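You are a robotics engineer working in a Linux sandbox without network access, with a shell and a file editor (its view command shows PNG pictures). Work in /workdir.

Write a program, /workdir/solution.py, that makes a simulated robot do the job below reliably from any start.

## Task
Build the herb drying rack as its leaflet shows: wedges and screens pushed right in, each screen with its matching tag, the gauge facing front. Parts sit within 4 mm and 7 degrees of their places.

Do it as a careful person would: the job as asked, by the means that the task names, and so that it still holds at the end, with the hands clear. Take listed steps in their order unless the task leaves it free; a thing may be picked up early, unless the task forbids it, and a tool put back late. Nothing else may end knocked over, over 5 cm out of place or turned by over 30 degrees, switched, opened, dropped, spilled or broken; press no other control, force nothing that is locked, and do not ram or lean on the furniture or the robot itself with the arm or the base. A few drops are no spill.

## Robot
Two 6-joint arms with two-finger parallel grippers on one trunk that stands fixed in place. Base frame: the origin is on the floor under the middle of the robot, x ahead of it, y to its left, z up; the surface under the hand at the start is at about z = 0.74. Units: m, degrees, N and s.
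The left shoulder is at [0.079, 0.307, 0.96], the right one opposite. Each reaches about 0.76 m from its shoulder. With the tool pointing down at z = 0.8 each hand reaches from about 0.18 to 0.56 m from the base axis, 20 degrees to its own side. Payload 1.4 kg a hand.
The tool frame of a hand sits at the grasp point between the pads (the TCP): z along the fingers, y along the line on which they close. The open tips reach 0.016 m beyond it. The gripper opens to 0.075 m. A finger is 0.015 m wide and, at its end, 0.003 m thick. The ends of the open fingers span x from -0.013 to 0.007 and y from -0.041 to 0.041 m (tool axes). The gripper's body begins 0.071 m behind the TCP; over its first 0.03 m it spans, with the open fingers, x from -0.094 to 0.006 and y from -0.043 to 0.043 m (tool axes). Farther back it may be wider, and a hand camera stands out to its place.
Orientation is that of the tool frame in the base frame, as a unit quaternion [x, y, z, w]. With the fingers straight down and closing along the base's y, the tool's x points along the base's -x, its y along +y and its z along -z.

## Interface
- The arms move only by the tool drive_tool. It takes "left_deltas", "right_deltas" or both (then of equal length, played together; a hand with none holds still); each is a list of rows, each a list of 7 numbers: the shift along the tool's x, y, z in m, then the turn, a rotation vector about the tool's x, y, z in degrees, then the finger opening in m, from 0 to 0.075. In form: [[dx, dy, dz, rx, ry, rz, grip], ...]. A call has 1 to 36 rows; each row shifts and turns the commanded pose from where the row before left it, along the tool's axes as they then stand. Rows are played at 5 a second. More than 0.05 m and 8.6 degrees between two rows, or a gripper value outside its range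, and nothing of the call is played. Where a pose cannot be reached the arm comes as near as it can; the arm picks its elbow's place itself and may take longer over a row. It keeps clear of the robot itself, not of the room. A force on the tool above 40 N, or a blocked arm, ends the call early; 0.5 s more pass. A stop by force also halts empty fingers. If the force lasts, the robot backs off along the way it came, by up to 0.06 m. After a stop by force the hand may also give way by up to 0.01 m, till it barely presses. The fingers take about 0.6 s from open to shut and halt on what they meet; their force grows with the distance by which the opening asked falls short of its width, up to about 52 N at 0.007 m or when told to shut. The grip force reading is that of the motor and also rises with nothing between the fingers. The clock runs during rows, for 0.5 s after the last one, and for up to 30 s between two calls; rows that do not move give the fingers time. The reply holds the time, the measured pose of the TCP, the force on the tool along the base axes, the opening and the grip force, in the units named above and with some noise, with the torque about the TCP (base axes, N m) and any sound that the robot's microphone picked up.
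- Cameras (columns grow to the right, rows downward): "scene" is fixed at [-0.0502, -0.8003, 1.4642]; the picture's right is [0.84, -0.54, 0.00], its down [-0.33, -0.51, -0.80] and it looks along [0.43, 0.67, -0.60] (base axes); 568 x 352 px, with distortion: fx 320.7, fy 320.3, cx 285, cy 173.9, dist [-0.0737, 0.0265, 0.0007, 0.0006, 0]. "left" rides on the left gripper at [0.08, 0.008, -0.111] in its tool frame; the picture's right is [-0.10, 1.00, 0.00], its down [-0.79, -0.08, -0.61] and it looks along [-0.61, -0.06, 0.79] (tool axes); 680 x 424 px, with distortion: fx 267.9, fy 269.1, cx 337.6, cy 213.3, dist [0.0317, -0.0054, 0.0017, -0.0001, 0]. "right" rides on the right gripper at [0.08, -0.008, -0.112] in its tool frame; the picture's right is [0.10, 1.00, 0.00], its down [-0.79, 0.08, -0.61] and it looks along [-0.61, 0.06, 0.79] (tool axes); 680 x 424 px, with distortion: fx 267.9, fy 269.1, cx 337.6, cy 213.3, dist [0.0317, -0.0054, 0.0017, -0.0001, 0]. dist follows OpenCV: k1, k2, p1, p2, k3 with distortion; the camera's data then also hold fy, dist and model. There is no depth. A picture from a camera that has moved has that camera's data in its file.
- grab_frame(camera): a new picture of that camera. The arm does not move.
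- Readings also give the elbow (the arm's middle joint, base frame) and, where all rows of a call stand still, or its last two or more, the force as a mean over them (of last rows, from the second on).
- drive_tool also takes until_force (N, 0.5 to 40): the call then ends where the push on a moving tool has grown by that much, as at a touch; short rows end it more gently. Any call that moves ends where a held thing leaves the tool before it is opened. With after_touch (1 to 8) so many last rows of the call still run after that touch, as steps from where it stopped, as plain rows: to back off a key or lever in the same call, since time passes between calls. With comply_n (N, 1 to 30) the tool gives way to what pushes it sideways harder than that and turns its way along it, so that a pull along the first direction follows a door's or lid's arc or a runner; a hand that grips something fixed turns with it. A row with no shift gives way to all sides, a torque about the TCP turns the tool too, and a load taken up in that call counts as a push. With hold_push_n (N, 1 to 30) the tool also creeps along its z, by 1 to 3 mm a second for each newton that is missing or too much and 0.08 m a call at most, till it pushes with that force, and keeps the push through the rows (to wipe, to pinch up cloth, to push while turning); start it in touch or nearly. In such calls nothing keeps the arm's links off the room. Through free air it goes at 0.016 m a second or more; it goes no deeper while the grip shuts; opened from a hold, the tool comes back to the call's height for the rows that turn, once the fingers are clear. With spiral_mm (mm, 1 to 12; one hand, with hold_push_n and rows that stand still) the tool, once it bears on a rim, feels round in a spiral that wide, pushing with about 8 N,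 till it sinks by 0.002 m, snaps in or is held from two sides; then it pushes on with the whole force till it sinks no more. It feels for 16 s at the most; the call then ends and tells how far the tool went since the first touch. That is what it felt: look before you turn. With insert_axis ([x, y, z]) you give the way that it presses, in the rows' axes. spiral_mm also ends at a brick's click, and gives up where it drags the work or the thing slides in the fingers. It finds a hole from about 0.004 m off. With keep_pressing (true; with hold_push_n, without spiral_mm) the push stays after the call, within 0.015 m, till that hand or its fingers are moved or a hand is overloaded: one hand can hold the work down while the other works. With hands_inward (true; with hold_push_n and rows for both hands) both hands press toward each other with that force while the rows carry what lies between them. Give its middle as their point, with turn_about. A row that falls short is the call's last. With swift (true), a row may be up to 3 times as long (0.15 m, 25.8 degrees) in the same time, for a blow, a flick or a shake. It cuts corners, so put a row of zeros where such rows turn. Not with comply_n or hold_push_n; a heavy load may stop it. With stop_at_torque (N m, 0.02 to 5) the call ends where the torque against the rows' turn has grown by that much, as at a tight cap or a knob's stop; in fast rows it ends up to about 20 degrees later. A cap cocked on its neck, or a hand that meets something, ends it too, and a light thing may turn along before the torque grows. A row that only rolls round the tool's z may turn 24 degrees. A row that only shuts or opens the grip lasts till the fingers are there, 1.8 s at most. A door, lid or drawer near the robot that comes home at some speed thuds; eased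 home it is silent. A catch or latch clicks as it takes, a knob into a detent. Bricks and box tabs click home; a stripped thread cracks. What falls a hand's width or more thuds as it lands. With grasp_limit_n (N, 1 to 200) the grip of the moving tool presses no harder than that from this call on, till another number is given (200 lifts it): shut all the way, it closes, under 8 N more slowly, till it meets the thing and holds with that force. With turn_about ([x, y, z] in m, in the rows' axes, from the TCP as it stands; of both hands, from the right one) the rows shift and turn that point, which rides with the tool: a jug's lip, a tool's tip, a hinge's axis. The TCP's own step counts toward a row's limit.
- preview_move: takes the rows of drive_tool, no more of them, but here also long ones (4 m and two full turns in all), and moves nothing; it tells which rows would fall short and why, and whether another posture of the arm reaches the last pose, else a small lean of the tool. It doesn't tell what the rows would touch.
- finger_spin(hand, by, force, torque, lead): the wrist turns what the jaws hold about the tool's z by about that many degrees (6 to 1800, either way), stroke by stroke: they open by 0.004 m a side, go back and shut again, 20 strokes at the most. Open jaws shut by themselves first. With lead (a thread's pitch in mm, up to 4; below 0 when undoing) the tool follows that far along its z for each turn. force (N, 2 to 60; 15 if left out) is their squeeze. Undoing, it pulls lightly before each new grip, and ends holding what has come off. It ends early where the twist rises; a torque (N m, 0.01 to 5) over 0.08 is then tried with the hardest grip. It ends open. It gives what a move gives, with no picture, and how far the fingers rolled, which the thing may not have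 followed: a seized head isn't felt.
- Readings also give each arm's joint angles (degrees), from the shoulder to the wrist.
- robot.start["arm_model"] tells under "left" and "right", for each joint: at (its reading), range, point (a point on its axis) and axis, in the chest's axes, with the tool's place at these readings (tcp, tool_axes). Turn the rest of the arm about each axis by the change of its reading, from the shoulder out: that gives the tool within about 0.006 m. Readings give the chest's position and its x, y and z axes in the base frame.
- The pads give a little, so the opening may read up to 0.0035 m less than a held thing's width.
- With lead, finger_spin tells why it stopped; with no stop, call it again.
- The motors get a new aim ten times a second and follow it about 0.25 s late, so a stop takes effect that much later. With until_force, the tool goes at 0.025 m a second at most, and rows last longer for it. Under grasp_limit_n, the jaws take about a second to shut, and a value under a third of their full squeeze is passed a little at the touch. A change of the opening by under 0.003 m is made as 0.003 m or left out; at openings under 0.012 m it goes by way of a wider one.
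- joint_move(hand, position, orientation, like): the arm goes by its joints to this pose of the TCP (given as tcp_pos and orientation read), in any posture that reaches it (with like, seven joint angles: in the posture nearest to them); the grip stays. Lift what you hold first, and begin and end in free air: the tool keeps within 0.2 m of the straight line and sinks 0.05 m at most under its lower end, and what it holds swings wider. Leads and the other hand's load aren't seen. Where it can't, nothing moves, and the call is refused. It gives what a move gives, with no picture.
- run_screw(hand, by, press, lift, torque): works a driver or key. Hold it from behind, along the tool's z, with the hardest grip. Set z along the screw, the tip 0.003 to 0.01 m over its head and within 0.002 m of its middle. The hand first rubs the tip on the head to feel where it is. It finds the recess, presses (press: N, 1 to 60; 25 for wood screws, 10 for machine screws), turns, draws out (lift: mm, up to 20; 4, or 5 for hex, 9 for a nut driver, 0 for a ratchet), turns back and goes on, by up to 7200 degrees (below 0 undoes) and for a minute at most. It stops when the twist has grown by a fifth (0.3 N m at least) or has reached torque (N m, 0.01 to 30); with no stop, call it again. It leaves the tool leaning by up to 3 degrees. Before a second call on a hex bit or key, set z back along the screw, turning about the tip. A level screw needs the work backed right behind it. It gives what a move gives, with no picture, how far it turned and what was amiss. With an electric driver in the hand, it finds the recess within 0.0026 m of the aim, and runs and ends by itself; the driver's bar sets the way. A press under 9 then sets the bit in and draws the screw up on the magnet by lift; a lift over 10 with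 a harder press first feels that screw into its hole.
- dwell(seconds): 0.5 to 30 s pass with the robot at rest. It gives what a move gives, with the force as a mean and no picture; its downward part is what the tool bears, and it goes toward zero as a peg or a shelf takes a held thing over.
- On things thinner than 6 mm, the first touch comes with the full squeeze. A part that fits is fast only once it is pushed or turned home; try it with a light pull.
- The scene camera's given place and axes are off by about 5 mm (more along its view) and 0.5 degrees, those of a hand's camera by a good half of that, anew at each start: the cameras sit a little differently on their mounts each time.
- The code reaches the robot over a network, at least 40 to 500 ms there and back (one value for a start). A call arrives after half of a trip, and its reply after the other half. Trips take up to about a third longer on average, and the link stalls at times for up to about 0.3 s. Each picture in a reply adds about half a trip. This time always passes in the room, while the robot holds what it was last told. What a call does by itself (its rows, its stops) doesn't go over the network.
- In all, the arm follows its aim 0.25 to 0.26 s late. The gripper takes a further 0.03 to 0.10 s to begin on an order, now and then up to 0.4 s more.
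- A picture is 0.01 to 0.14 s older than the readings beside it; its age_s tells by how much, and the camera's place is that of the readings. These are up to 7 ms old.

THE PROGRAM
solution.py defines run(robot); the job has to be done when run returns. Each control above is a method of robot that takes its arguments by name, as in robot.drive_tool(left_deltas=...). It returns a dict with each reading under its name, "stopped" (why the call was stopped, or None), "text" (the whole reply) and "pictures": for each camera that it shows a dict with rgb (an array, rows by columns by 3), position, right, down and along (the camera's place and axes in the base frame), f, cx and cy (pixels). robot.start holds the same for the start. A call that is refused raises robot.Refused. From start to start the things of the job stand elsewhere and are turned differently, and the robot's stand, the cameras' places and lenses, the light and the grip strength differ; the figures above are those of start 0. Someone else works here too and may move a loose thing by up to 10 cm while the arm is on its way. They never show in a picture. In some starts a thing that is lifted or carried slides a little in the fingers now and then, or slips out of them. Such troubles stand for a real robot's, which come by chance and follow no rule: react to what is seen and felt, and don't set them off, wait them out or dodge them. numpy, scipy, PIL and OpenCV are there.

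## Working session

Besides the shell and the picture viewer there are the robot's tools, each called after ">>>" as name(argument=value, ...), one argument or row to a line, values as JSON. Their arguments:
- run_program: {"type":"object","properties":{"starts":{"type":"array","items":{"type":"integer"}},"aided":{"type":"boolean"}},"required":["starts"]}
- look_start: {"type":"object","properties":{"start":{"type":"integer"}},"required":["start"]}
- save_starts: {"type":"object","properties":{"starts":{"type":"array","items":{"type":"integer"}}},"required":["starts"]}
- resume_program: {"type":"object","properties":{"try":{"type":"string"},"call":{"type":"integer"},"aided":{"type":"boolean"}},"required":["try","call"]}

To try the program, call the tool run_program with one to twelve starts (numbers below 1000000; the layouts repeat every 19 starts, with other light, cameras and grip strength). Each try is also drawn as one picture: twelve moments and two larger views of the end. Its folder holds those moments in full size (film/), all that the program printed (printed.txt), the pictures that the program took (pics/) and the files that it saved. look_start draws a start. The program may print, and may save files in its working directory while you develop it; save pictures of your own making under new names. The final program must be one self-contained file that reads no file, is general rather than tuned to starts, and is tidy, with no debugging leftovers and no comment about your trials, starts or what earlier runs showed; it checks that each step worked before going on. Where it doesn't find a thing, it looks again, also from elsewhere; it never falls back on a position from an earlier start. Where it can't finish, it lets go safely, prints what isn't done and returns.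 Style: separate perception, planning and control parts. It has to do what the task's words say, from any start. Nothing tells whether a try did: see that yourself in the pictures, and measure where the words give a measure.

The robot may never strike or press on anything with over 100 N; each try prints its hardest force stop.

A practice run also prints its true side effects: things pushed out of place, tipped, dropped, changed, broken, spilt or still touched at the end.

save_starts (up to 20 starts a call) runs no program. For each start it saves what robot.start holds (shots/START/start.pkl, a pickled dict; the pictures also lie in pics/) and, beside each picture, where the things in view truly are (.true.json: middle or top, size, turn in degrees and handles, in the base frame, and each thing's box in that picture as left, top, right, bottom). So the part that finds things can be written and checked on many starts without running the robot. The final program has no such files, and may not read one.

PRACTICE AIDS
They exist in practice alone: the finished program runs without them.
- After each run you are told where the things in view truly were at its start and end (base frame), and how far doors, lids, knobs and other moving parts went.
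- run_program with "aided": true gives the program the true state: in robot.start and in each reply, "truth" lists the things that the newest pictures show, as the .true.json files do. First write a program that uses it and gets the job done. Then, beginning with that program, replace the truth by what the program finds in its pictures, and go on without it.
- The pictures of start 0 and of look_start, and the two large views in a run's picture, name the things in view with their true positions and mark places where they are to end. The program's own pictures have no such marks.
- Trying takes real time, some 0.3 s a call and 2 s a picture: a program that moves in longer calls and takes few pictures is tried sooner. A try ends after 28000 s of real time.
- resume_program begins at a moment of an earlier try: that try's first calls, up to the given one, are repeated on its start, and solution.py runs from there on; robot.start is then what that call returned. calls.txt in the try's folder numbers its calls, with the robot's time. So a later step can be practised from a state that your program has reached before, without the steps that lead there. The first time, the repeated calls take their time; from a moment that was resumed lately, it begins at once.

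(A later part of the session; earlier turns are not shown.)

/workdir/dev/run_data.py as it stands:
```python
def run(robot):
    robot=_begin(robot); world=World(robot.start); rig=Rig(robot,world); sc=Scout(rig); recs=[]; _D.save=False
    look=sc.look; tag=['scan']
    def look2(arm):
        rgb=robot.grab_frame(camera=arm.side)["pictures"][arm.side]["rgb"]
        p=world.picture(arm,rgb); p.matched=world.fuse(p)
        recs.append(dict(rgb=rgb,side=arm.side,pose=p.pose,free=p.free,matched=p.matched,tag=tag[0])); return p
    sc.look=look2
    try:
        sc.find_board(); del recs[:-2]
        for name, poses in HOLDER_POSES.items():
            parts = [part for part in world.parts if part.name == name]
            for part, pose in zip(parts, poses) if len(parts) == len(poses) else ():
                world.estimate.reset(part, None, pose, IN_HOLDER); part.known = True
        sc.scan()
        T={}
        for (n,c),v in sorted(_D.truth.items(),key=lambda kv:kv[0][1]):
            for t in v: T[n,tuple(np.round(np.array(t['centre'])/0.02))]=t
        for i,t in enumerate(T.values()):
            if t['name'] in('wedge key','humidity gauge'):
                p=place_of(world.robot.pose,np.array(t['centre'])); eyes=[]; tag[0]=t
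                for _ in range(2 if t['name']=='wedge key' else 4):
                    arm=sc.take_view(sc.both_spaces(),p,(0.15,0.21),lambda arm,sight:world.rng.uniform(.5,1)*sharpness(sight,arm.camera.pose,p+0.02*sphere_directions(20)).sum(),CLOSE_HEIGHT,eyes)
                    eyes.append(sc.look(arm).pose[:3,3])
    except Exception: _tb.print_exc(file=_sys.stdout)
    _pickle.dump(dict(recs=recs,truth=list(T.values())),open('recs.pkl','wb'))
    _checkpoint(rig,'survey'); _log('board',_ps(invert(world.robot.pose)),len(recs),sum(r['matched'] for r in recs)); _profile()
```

View /workdir/v/a.png

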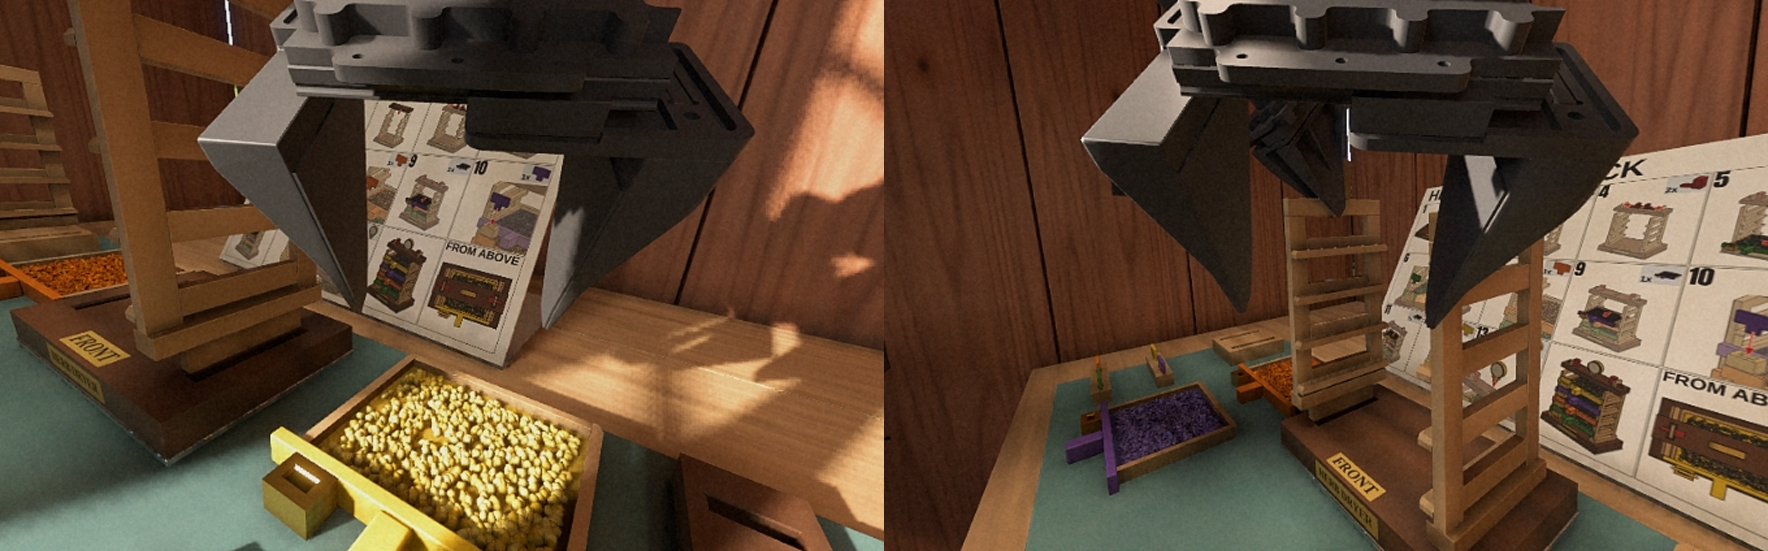

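```bash
cd /workdir && python3 - <<'E'
import cv2,glob,numpy as np
def crop(f,x,y,w,h,s):
    im=cv2.imread('/workdir/runs/012_start0/pics/'+f)[::-1,::-1]; im=(255*(im/255.)**0.7).astype(np.uint8)
    return cv2.resize(im[y:y+h,x:x+w],None,fx=s,fy=s,interpolation=cv2.INTER_CUBIC)
cv2.imwrite('/workdir/v/a.png',np.hstack([crop('077_right.png',120,220,120,90,4),crop('077_right.png',190,320,120,90,4),crop('077_right.png',560,334,120,90,4)]))
E
```

```text
(no output)
```

View /workdir/v/a.png

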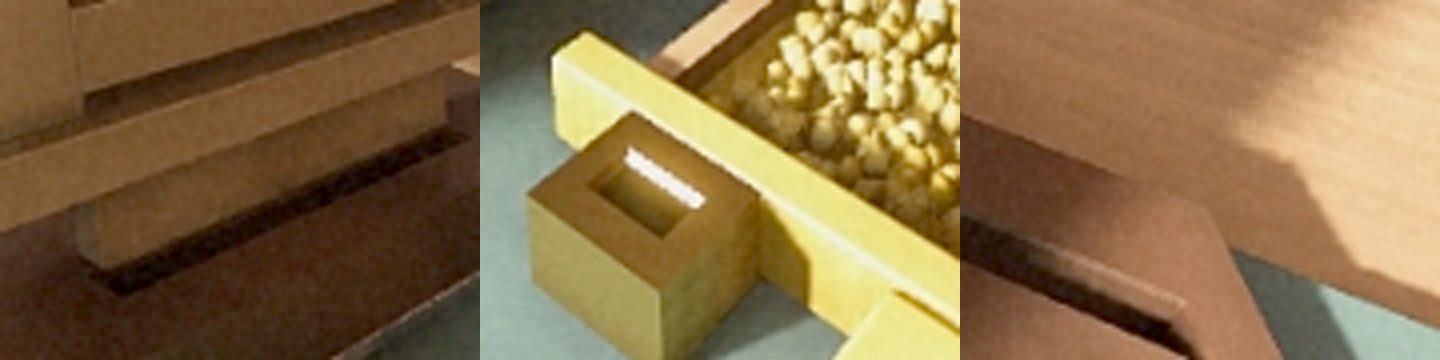

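```bash
cd /workdir && grep -E "^==|top bar|gauge" tab.txt | sed -E 's/ L \[.*//' | awk '/^==/{printf "\n%s %s %s %s %s |",$2,$4,$5,$6,$7; next}{printf " %s",$0}' | sed -E 's/ +/ /g; s/\[0\.[0-9]+, 0\.0[0-9]+, 0\.0[0-9]+\]//g; s/humidity gauge/G/; s/top bar/B/' | cut -c1-220; echo; grep screen tab.txt | grep -v "tilt 0 "; grep tag tab.txt | grep -v "yaw -\?[01].0 tilt 0 "; grep frame tab.txt | grep -v "tilt 0 "
```

```text
0 [0.452, -0.122, 0.757] -95.0 | G [ 0.081 -0.395] 0.788 yaw 0.0 tilt 0 [0.757, 0.819]  B [ 0.051 -0.33 ] 0.76 yaw 90.0 tilt 0 [0.752, 0.768] 
1 [0.406, -0.108, 0.757] -90.0 | G [ 0.08 -0.395] 0.788 yaw 0.0 tilt 0 [0.757, 0.819]  B [-0.008 -0.42 ] 0.76 yaw -153.0 tilt 0 [0.752, 0.768] 
2 [0.435, -0.058, 0.757] -85.0 | G [ 0.083 -0.394] 0.788 yaw 0.0 tilt 0 [0.757, 0.819]  B [ 0.053 -0.329] 0.76 yaw 90.0 tilt 0 [0.752, 0.768] 
3 [0.495, -0.036, 0.757] -90.0 | G [ 0.082 -0.395] 0.788 yaw 0.0 tilt 0 [0.757, 0.819]  B [ 0.051 -0.33 ] 0.76 yaw 90.0 tilt 0 [0.752, 0.768] 
```

```bash
cd /workdir && python3 tab.py | cut -c1-260; cat dev/lay.py dev/g1.py dev/g2.py
```

```text
== 0 True board [0.452, -0.122, 0.757] -95.0 L [0.2974, 0.401, 0.9899] R [0.3073, -0.2471, 0.9927] 16
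   wedge key          [-0.012 -0.454] [0.4, -0.573, 0.752] yaw -148.0 tilt 0 [0.74, 0.764]
   wedge key          [-0.163 -0.373] [0.257, -0.479, 0.764] yaw 122.0 tilt 0 [0.752, 0.776]
== 1 True board [0.406, -0.108, 0.757] -90.0 L [0.2681, 0.0551, 0.993] R [0.3344, -0.2096, 0.9925] 16
   top bar            [-0.008 -0.42 ] [0.398, -0.528, 0.76] yaw -153.0 tilt 0 [0.752, 0.768]
   wedge key          [-0.189 -0.346] [0.217, -0.454, 0.747] yaw 58.0 tilt 90 [0.74, 0.754]
   wedge key          [-0.127 -0.425] [0.279, -0.533, 0.764] yaw 157.0 tilt 0 [0.752, 0.776]
== 2 True board [0.435, -0.058, 0.757] -85.0 L [0.2589, 0.0895, 0.9924] R [0.2857, -0.1725, 0.9927] 16
   wedge key          [-0.167 -0.316] [0.296, -0.387, 0.764] yaw 136.0 tilt 0 [0.752, 0.776]
   wedge key          [-0.068 -0.401] [0.402, -0.463, 0.764] yaw 91.0 tilt 0 [0.752, 0.776]
== 3 True board [0.495, -0.036, 0.757] -90.0 L [0.2529, 0.1047, 1.0195] R [0.2711, -0.4488, 1.0274] 16
   nettle screen      [-0.076 -0.148] [0.419, -0.184, 0.76] yaw 89.0 tilt 0 [0.752, 0.768]
   wedge key          [-0.021 -0.031] [0.474, -0.067, 0.764] yaw 171.0 tilt 0 [0.752, 0.776]
   wedge key          [-0.021 -0.416] [0.474, -0.452, 0.764] yaw 121.0 tilt 0 [0.752, 0.776]
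== 4 False board [0.472, 0.011, 0.872] -92.0 L [0.2362, 0.4913, 1.0283] R [0.2829, -0.431, 0.9899] 16
   humidity gauge     [ 0.081 -0.308] [0.542, -0.3, 0.783] yaw 78.0 tilt 0 [0.752, 0.814]
   lavender screen    [-0.095  0.198] [0.384, 0.212, 0.76] yaw -27.0 tilt 0 [0.752, 0.768]
   top bar            [-0.099 -0.411] [0.359, -0.396, 0.76] yaw -80.0 tilt 0 [0.752, 0.768]
   wedge key          [-0.132 -0.05 ] [0.338, -0.034, 0.764] yaw 156.0 tilt 0 [0.752, 0.776]
   wedge key          [ 0.122 -0.459] [0.578, -0.452, 0.747] yaw 100.0 tilt 90 [0.74, 0.754]
== 5 False board [0.509, -0.094, 0.872] -92.0 L [0.2871, 0.425, 0.9926] R [0.2294, -0.4947, 0.9919] 14
   humidity gauge     [ 0.076 -0.395] [0.571, -0.491, 0.788] yaw 0.0 tilt 0 [0.757, 0.819]
   wedge key          [-0.16 -0.35] [0.337, -0.438, 0.764] yaw -120.0 tilt 0 [0.752, 0.776]
   wedge key          [-0.111 -0.466] [0.382, -0.556, 0.747] yaw -103.0 tilt 90 [0.74, 0.754]
== 6 True board [0.437, -0.032, 0.757] -90.0 L [0.2412, 0.1271, 1.0335] R [0.2629, -0.0733, 0.9925] 16
   wedge key          [-0.155 -0.019] [0.282, -0.051, 0.764] yaw -87.0 tilt 0 [0.752, 0.776]
   wedge key          [-0.074 -0.427] [0.363, -0.459, 0.764] yaw 85.0 tilt 0 [0.752, 0.776]
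== 7 True board [0.428, -0.138, 0.757] -91.0 L [0.2718, 0.0368, 0.9942] R [0.3288, -0.2177, 0.9924] 16
   humidity gauge     [-0.086 -0.445] [0.334, -0.581, 0.758] yaw 78.0 tilt 63 [0.724, 0.791]
   nettle screen      [-0.089 -0.206] [0.335, -0.342, 0.76] yaw -74.0 tilt 0 [0.752, 0.768]
   wedge key          [-0.095 -0.075] [0.332, -0.211, 0.764] yaw 109.0 tilt 0 [0.752, 0.776]
   wedge key          [ 0.12  -0.391] [0.541, -0.531, 0.764] yaw -62.0 tilt 0 [0.752, 0.776]
== 8 False board [0.481, -0.069, 0.872] -95.0 L [0.2828, 0.432, 0.9906] R [0.2358, -0.4894, 0.9942] 15
   humidity gauge     [ 0.084 -0.439] [0.526, -0.514, 0.771] yaw -6.0 tilt 0 [0.74, 0.802]
   top bar            [ 0.046 -0.329] [0.498, -0.401, 0.76] yaw 90.0 tilt 0 [0.752, 0.768]
   wedge key          [-0.144 -0.391] [0.303, -0.446, 0.764] yaw -135.0 tilt 0 [0.752, 0.776]
   wedge key          [ 0.184 -0.358] [0.633, -0.442, 0.747] yaw 5.0 tilt 90 [0.74, 0.754]
== 9 True board [0.481, -0.048, 0.757] -96.0 L [0.2764, 0.4413, 0.9908] R [0.2897, -0.1658, 0.9925] 16
   humidity gauge     [ 0.075 -0.42 ] [0.512, -0.474, 0.783] yaw -16.0 tilt 0 [0.752, 0.814]
   wedge key          [-0.068 -0.39 ] [0.373, -0.429, 0.764] yaw -76.0 tilt 0 [0.752, 0.776]
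   wedge key          [-0.118 -0.443] [0.317, -0.476, 0.759] yaw -170.0 tilt 26 [0.74, 0.778]
== 10 False board [0.405, 0.048, 0.872] -88.0 L [0.2429, 0.4834, 0.9911] R [0.2765, -0.4403, 1.0153] 16
   chamomile screen   [ 0.099 -0.194] [0.511, -0.142, 0.76] yaw 179.0 tilt 0 [0.752, 0.768]
   wedge key          [-0.123 -0.427] [0.297, -0.383, 0.764] yaw -109.0 tilt 0 [0.752, 0.776]
   wedge key          [ 0.114 -0.392] [0.533, -0.34, 0.764] yaw -8.0 tilt 0 [0.752, 0.776]
== 11 True board [0.452, -0.074, 0.757] -87.0 L [0.3041, 0.1352, 0.9927] R [0.2485, -0.1096, 1.0243] 16
   calendula screen   [0.099 0.218] [0.539, 0.149, 0.76] yaw 13.0 tilt 0 [0.752, 0.768]
   humidity gauge     [ 0.086 -0.427] [0.56, -0.496, 0.783] yaw 25.0 tilt 0 [0.752, 0.814]
   wedge key          [-0.103 -0.007] [0.349, -0.086, 0.764] yaw -129.0 tilt 0 [0.752, 0.776]
   wedge key          [ 0.008 -0.443] [0.483, -0.516, 0.747] yaw -89.0 tilt 90 [0.74, 0.754]
== 12 True board [0.381, -0.126, 0.757] -95.0 L [0.2728, -0.0019, 0.9935] R [0.3006, -0.2552, 1.0135] 16
   wedge key          [-0.154 -0.342] [0.198, -0.453, 0.764] yaw 176.0 tilt 0 [0.752, 0.776]
   wedge key          [-0.115 -0.434] [0.229, -0.548, 0.764] yaw 179.0 tilt 0 [0.752, 0.776]
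== 13 True board [0.473, -0.136, 0.757] -94.0 L [0.2706, 0.0397, 0.9932] R [0.3018, -0.2546, 0.9926] 16
   top bar            [-0.035 -0.396] [0.41, -0.529, 0.76] yaw -9.0 tilt 0 [0.752, 0.768]
   wedge key          [-0.137 -0.314] [0.314, -0.44, 0.764] yaw -6.0 tilt 0 [0.752, 0.776]
   wedge key          [ 0.071 -0.318] [0.522, -0.458, 0.764] yaw 19.0 tilt 0 [0.752, 0.776]
== 14 True board [0.445, 0.069, 0.757] -89.0 L [0.2856, 0.173, 0.9925] R [0.2872, -0.4267, 0.9907] 16
   top bar            [-0.045 -0.424] [0.407, -0.356, 0.76] yaw -174.0 tilt 0 [0.752, 0.768]
   wedge key          [ 0.071 -0.319] [0.522, -0.249, 0.764] yaw -174.0 tilt 0 [0.752, 0.776]
   wedge key          [ 0.031 -0.419] [0.483, -0.349, 0.764] yaw -63.0 tilt 0 [0.752, 0.776]
== 15 True board [0.402, -0.023, 0.757] -90.0 L [0.298, 0.1482, 1.0257] R [0.2958, -0.1556, 0.9925] 15
   top bar            [-0.045 -0.433] [0.357, -0.456, 0.76] yaw 8.0 tilt 7 [0.74, 0.779]
   wedge key          [-0.138 -0.404] [0.264, -0.427, 0.764] yaw -99.0 tilt 0 [0.752, 0.776]
== 16 True board [0.399, -0.049, 0.757] -84.0 L [0.2674, 0.0566, 0.9931] R [0.2752, -0.1888, 1.0287] 16
   chamomile screen   [ 0.088 -0.196] [0.507, -0.235, 0.76] yaw 85.0 tilt 0 [0.752, 0.768]
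   nettle screen      [-0.089 -0.21 ] [0.332, -0.267, 0.76] yaw -95.0 tilt 0 [0.752, 0.768]
   wedge key          [ 0.012 -0.408] [0.454, -0.453, 0.764] yaw 132.0 tilt 0 [0.752, 0.776]
   wedge key          [-0.035 -0.387] [0.405, -0.438, 0.764] yaw -150.0 tilt 0 [0.752, 0.776]
== 17 True board [0.484, -0.04, 0.757] -97.0 L [0.275, 0.4435, 0.9917] R [0.3331, -0.2105, 0.9924] 16
   calendula screen   [0.098 0.214] [0.607, 0.161, 0.76] yaw 85.0 tilt 0 [0.752, 0.768]
   humidity gauge     [ 0.089 -0.426] [0.52, -0.474, 0.783] yaw -50.0 tilt 0 [0.752, 0.814]
   lavender screen    [-0.098  0.173] [0.408, 0.144, 0.76] yaw -71.0 tilt 0 [0.752, 0.768]
   wedge key          [ 0.016 -0.398] [0.451, -0.437, 0.764] yaw 31.0 tilt 0 [0.752, 0.776]
   wedge key          [ 0.158 -0.4  ] [0.592, -0.456, 0.764] yaw -64.0 tilt 0 [0.752, 0.776]
== 18 True board [0.414, 0.0, 0.757] -96.0 L [0.3, 0.1457, 0.9927] R [0.2676, -0.0513, 0.9925] 16
   wedge key          [-0.117 -0.075] [0.29, -0.062, 0.764] yaw 152.0 tilt 0 [0.752, 0.776]
   wedge key          [-0.128 -0.367] [0.248, -0.352, 0.764] yaw -142.0 tilt 0 [0.752, 0.776]
"""true layouts as worlds"""
import json,pickle,time,sys,numpy as np
import sol as S; from sol import *
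BO=[(0.452,-0.122,-5),(0.406,-0.108,0),(0.435,-0.058,5),(0.495,-0.036,0),(0.472,0.011,-2),(0.509,-0.094,-2),(0.437,-0.032,0),(0.428,-0.138,-1),(0.481,-0.069,-5),(0.481,-0.048,-6),(0.405,0.048,2),(0.452,-0.074,3),(0.381,-0.126,-5),(0.473,-0.136,-4),(0.445,0.069,1),(0.402,-0.023,0),(0.399,-0.049,6),(0.484,-0.04,-7),(0.414,0,-6)]
def ps(T):
    e=Rotation.from_matrix(T[:3,:3]).as_euler('ZYX',degrees=True); return '(%.0f %.0f %.0f|%.0f %.0f %.0f)'%(*(T[:3,3]/MM),*e)
def layout(i,seed=0):
    rng=np.random.default_rng(seed); w=World(pickle.load(open(f'/workdir/shots/{i}/start.pkl','rb'))); w.rng=rng
    B=make_pose([BO[i][0],BO[i][1],0.752])@turn(Z,BO[i][2]*DEG); w.robot.value=invert(B); w.searching=False
    if seed:
        for a in w.arms: a.value=a.value+JOINT_ERROR_SPREAD*rng.normal(size=24)
    T={}
    for c in ['scene','left','right']:
        for t in json.load(open(f'/workdir/shots/{i}/pics/000_{c}.true.json'))['things']: T[(t['name'],tuple(t['centre']))]=t
    T=list(T.values()); used={}
    for p in w.parts:
        k=used[p.name]=used.get(p.name,-1)+1; p.known=True
        ts=[t for t in T if p.name in t['name']]
        if 'frame' in p.name or 'tag' in p.name: p.value=HOLDER_POSES[p.name][k]; continue
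        if k>=len(ts):
            print('missing',i,p.name); p.value=shift_mm(*{'wedge':(-50,-330,0),'calendula screen':(82,205,0),'lavender screen':(-78,205,0),'chamomile screen':(82,-205,0)}[p.name]); continue
        t=ts[k]; yaw=(t['yaw']+90-BO[i][2])*DEG; R=turn(Z,yaw+(np.pi/2 if p.name in('top bar','wedge') and 0 else 0))
        if p.name=='top bar': R=turn(Z,yaw)
        if p.name=='wedge': R=turn(Z,yaw-np.pi/2)@turn(X,t['tilt']*DEG)
        if p.name=='gauge' and t['tilt']: R=R@turn(X,t['tilt']*DEG)
        c=place_of(invert(B),np.array(t['centre'])); p.value=make_pose(c)@R@make_pose(-p.shape.centre)
        if not(p.name=='gauge' and abs(t['centre'][2]-0.788)<0.001): p.value=Ground(w,p).dropped(p.shape.probes,p.value[None])[0]
    return w
from lay import *
for i in map(int,sys.argv[2:]):
    w=layout(i,int(sys.argv[1])); print('==',i,BO[i])
    for seat in w.seats:
        t0=time.time(); out=[]
        cands=[p for p in w.parts if p.kind is seat.kind and p.seat is None]
        plans=[(plan_transfer(w,p,seat),p) for p in cands]; plans=[x for x in plans if x[0]]
        tr,p=min(plans,key=lambda x:x[0].cost) if plans else (None,cands[0])
        for _ in range(4):
            if tr is None: out.append('NONE'); break
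            out.append('%s%d c%.2f %s>%s%s'%(tr.arm.side[0],tr.grip.width/MM,tr.cost,ps(tr.source.pose@tr.grip.tool@turn(Y,np.pi)).split('|')[1][:-1],ps(tr.target.pose@tr.grip.tool@turn(Y,np.pi)).split('|')[1][:-1],' short' if tr.target.short else ''))
            if tr.target.seat: break
            p.value=tr.target.pose; out.append('down'+ps(p.value)); tr=plan_transfer(w,p,seat)
        p.value=seat_pose(w,seat); p.seat=seat; seat.part=p
        if len(sys.argv)==3 or len(out)>1 or tr is None or tr.cost>0.9: print('  %-17s %.1fs'%(seat.name,time.time()-t0),' | '.join(out),flush=True)
from lay import *
np.set_printoptions(precision=1,suppress=True,linewidth=250)
def upto(i,name):
    w=layout(i)
    for seat in w.seats:
        p=[p for p in w.parts if p.kind is seat.kind and p.seat is None][0]
        if seat.name==name: return w,p,seat
        p.value=seat_pose(w,seat); p.seat=seat; seat.part=p
def table(w,p,st,label):
    g=kind_grips(p.kind); spaces=[Space(w,a,{p:None},NO_POSTURES) for a in w.arms]
    t=time.time(); rc=reach_costs(w,st,g); ok=np.isfinite(rc); gc=np.full(len(g),np.inf); gc[ok]=gap_costs(spaces,st,g[ok]); tot=rc+gc+g.cost
    print(label,len(g),'reach',ok.sum(),'clear',np.isfinite(tot).sum(),'%.1fs'%(time.time()-t))
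    T=st.pose@g.tool; res={}
    for k in np.flatnonzero(ok):
        y=T[k,:3,1]; z=T[k,:3,2]; x=T[k,:3,0]
        key=('lr'[g.arm[k]],int(g.width[k]/MM),tuple(np.round(y,1)+0))
        ref=unit(-Z-y*(-Z@y)) if abs(y[2])<0.9 else X
        a=int(round(np.arctan2(np.cross(z,ref)@y,z@ref)/DEG/5)*5)
        d=res.setdefault(key,{}); d[a]=min(d.get(a,np.inf),tot[k])
    for key,d in sorted(res.items()): print('  ',key[0],key[1],np.array(key[2]),' '.join('%d:%s'%(a,'%.1f'%c if np.isfinite(c) else 'x') for a,c in sorted(d.items())))
if __name__=='__main__':
  for a in sys.argv[1:]:
    i,name=a.split(':'); w,p,seat=upto(int(i),name); print('==',a)
    table(w,p,Station(p.pose,LIFT*Z),'pick')
    for st in seat_stations(w,seat)[:2 if 'wedge' in name else 1]: table(w,p,st,'seat')
```

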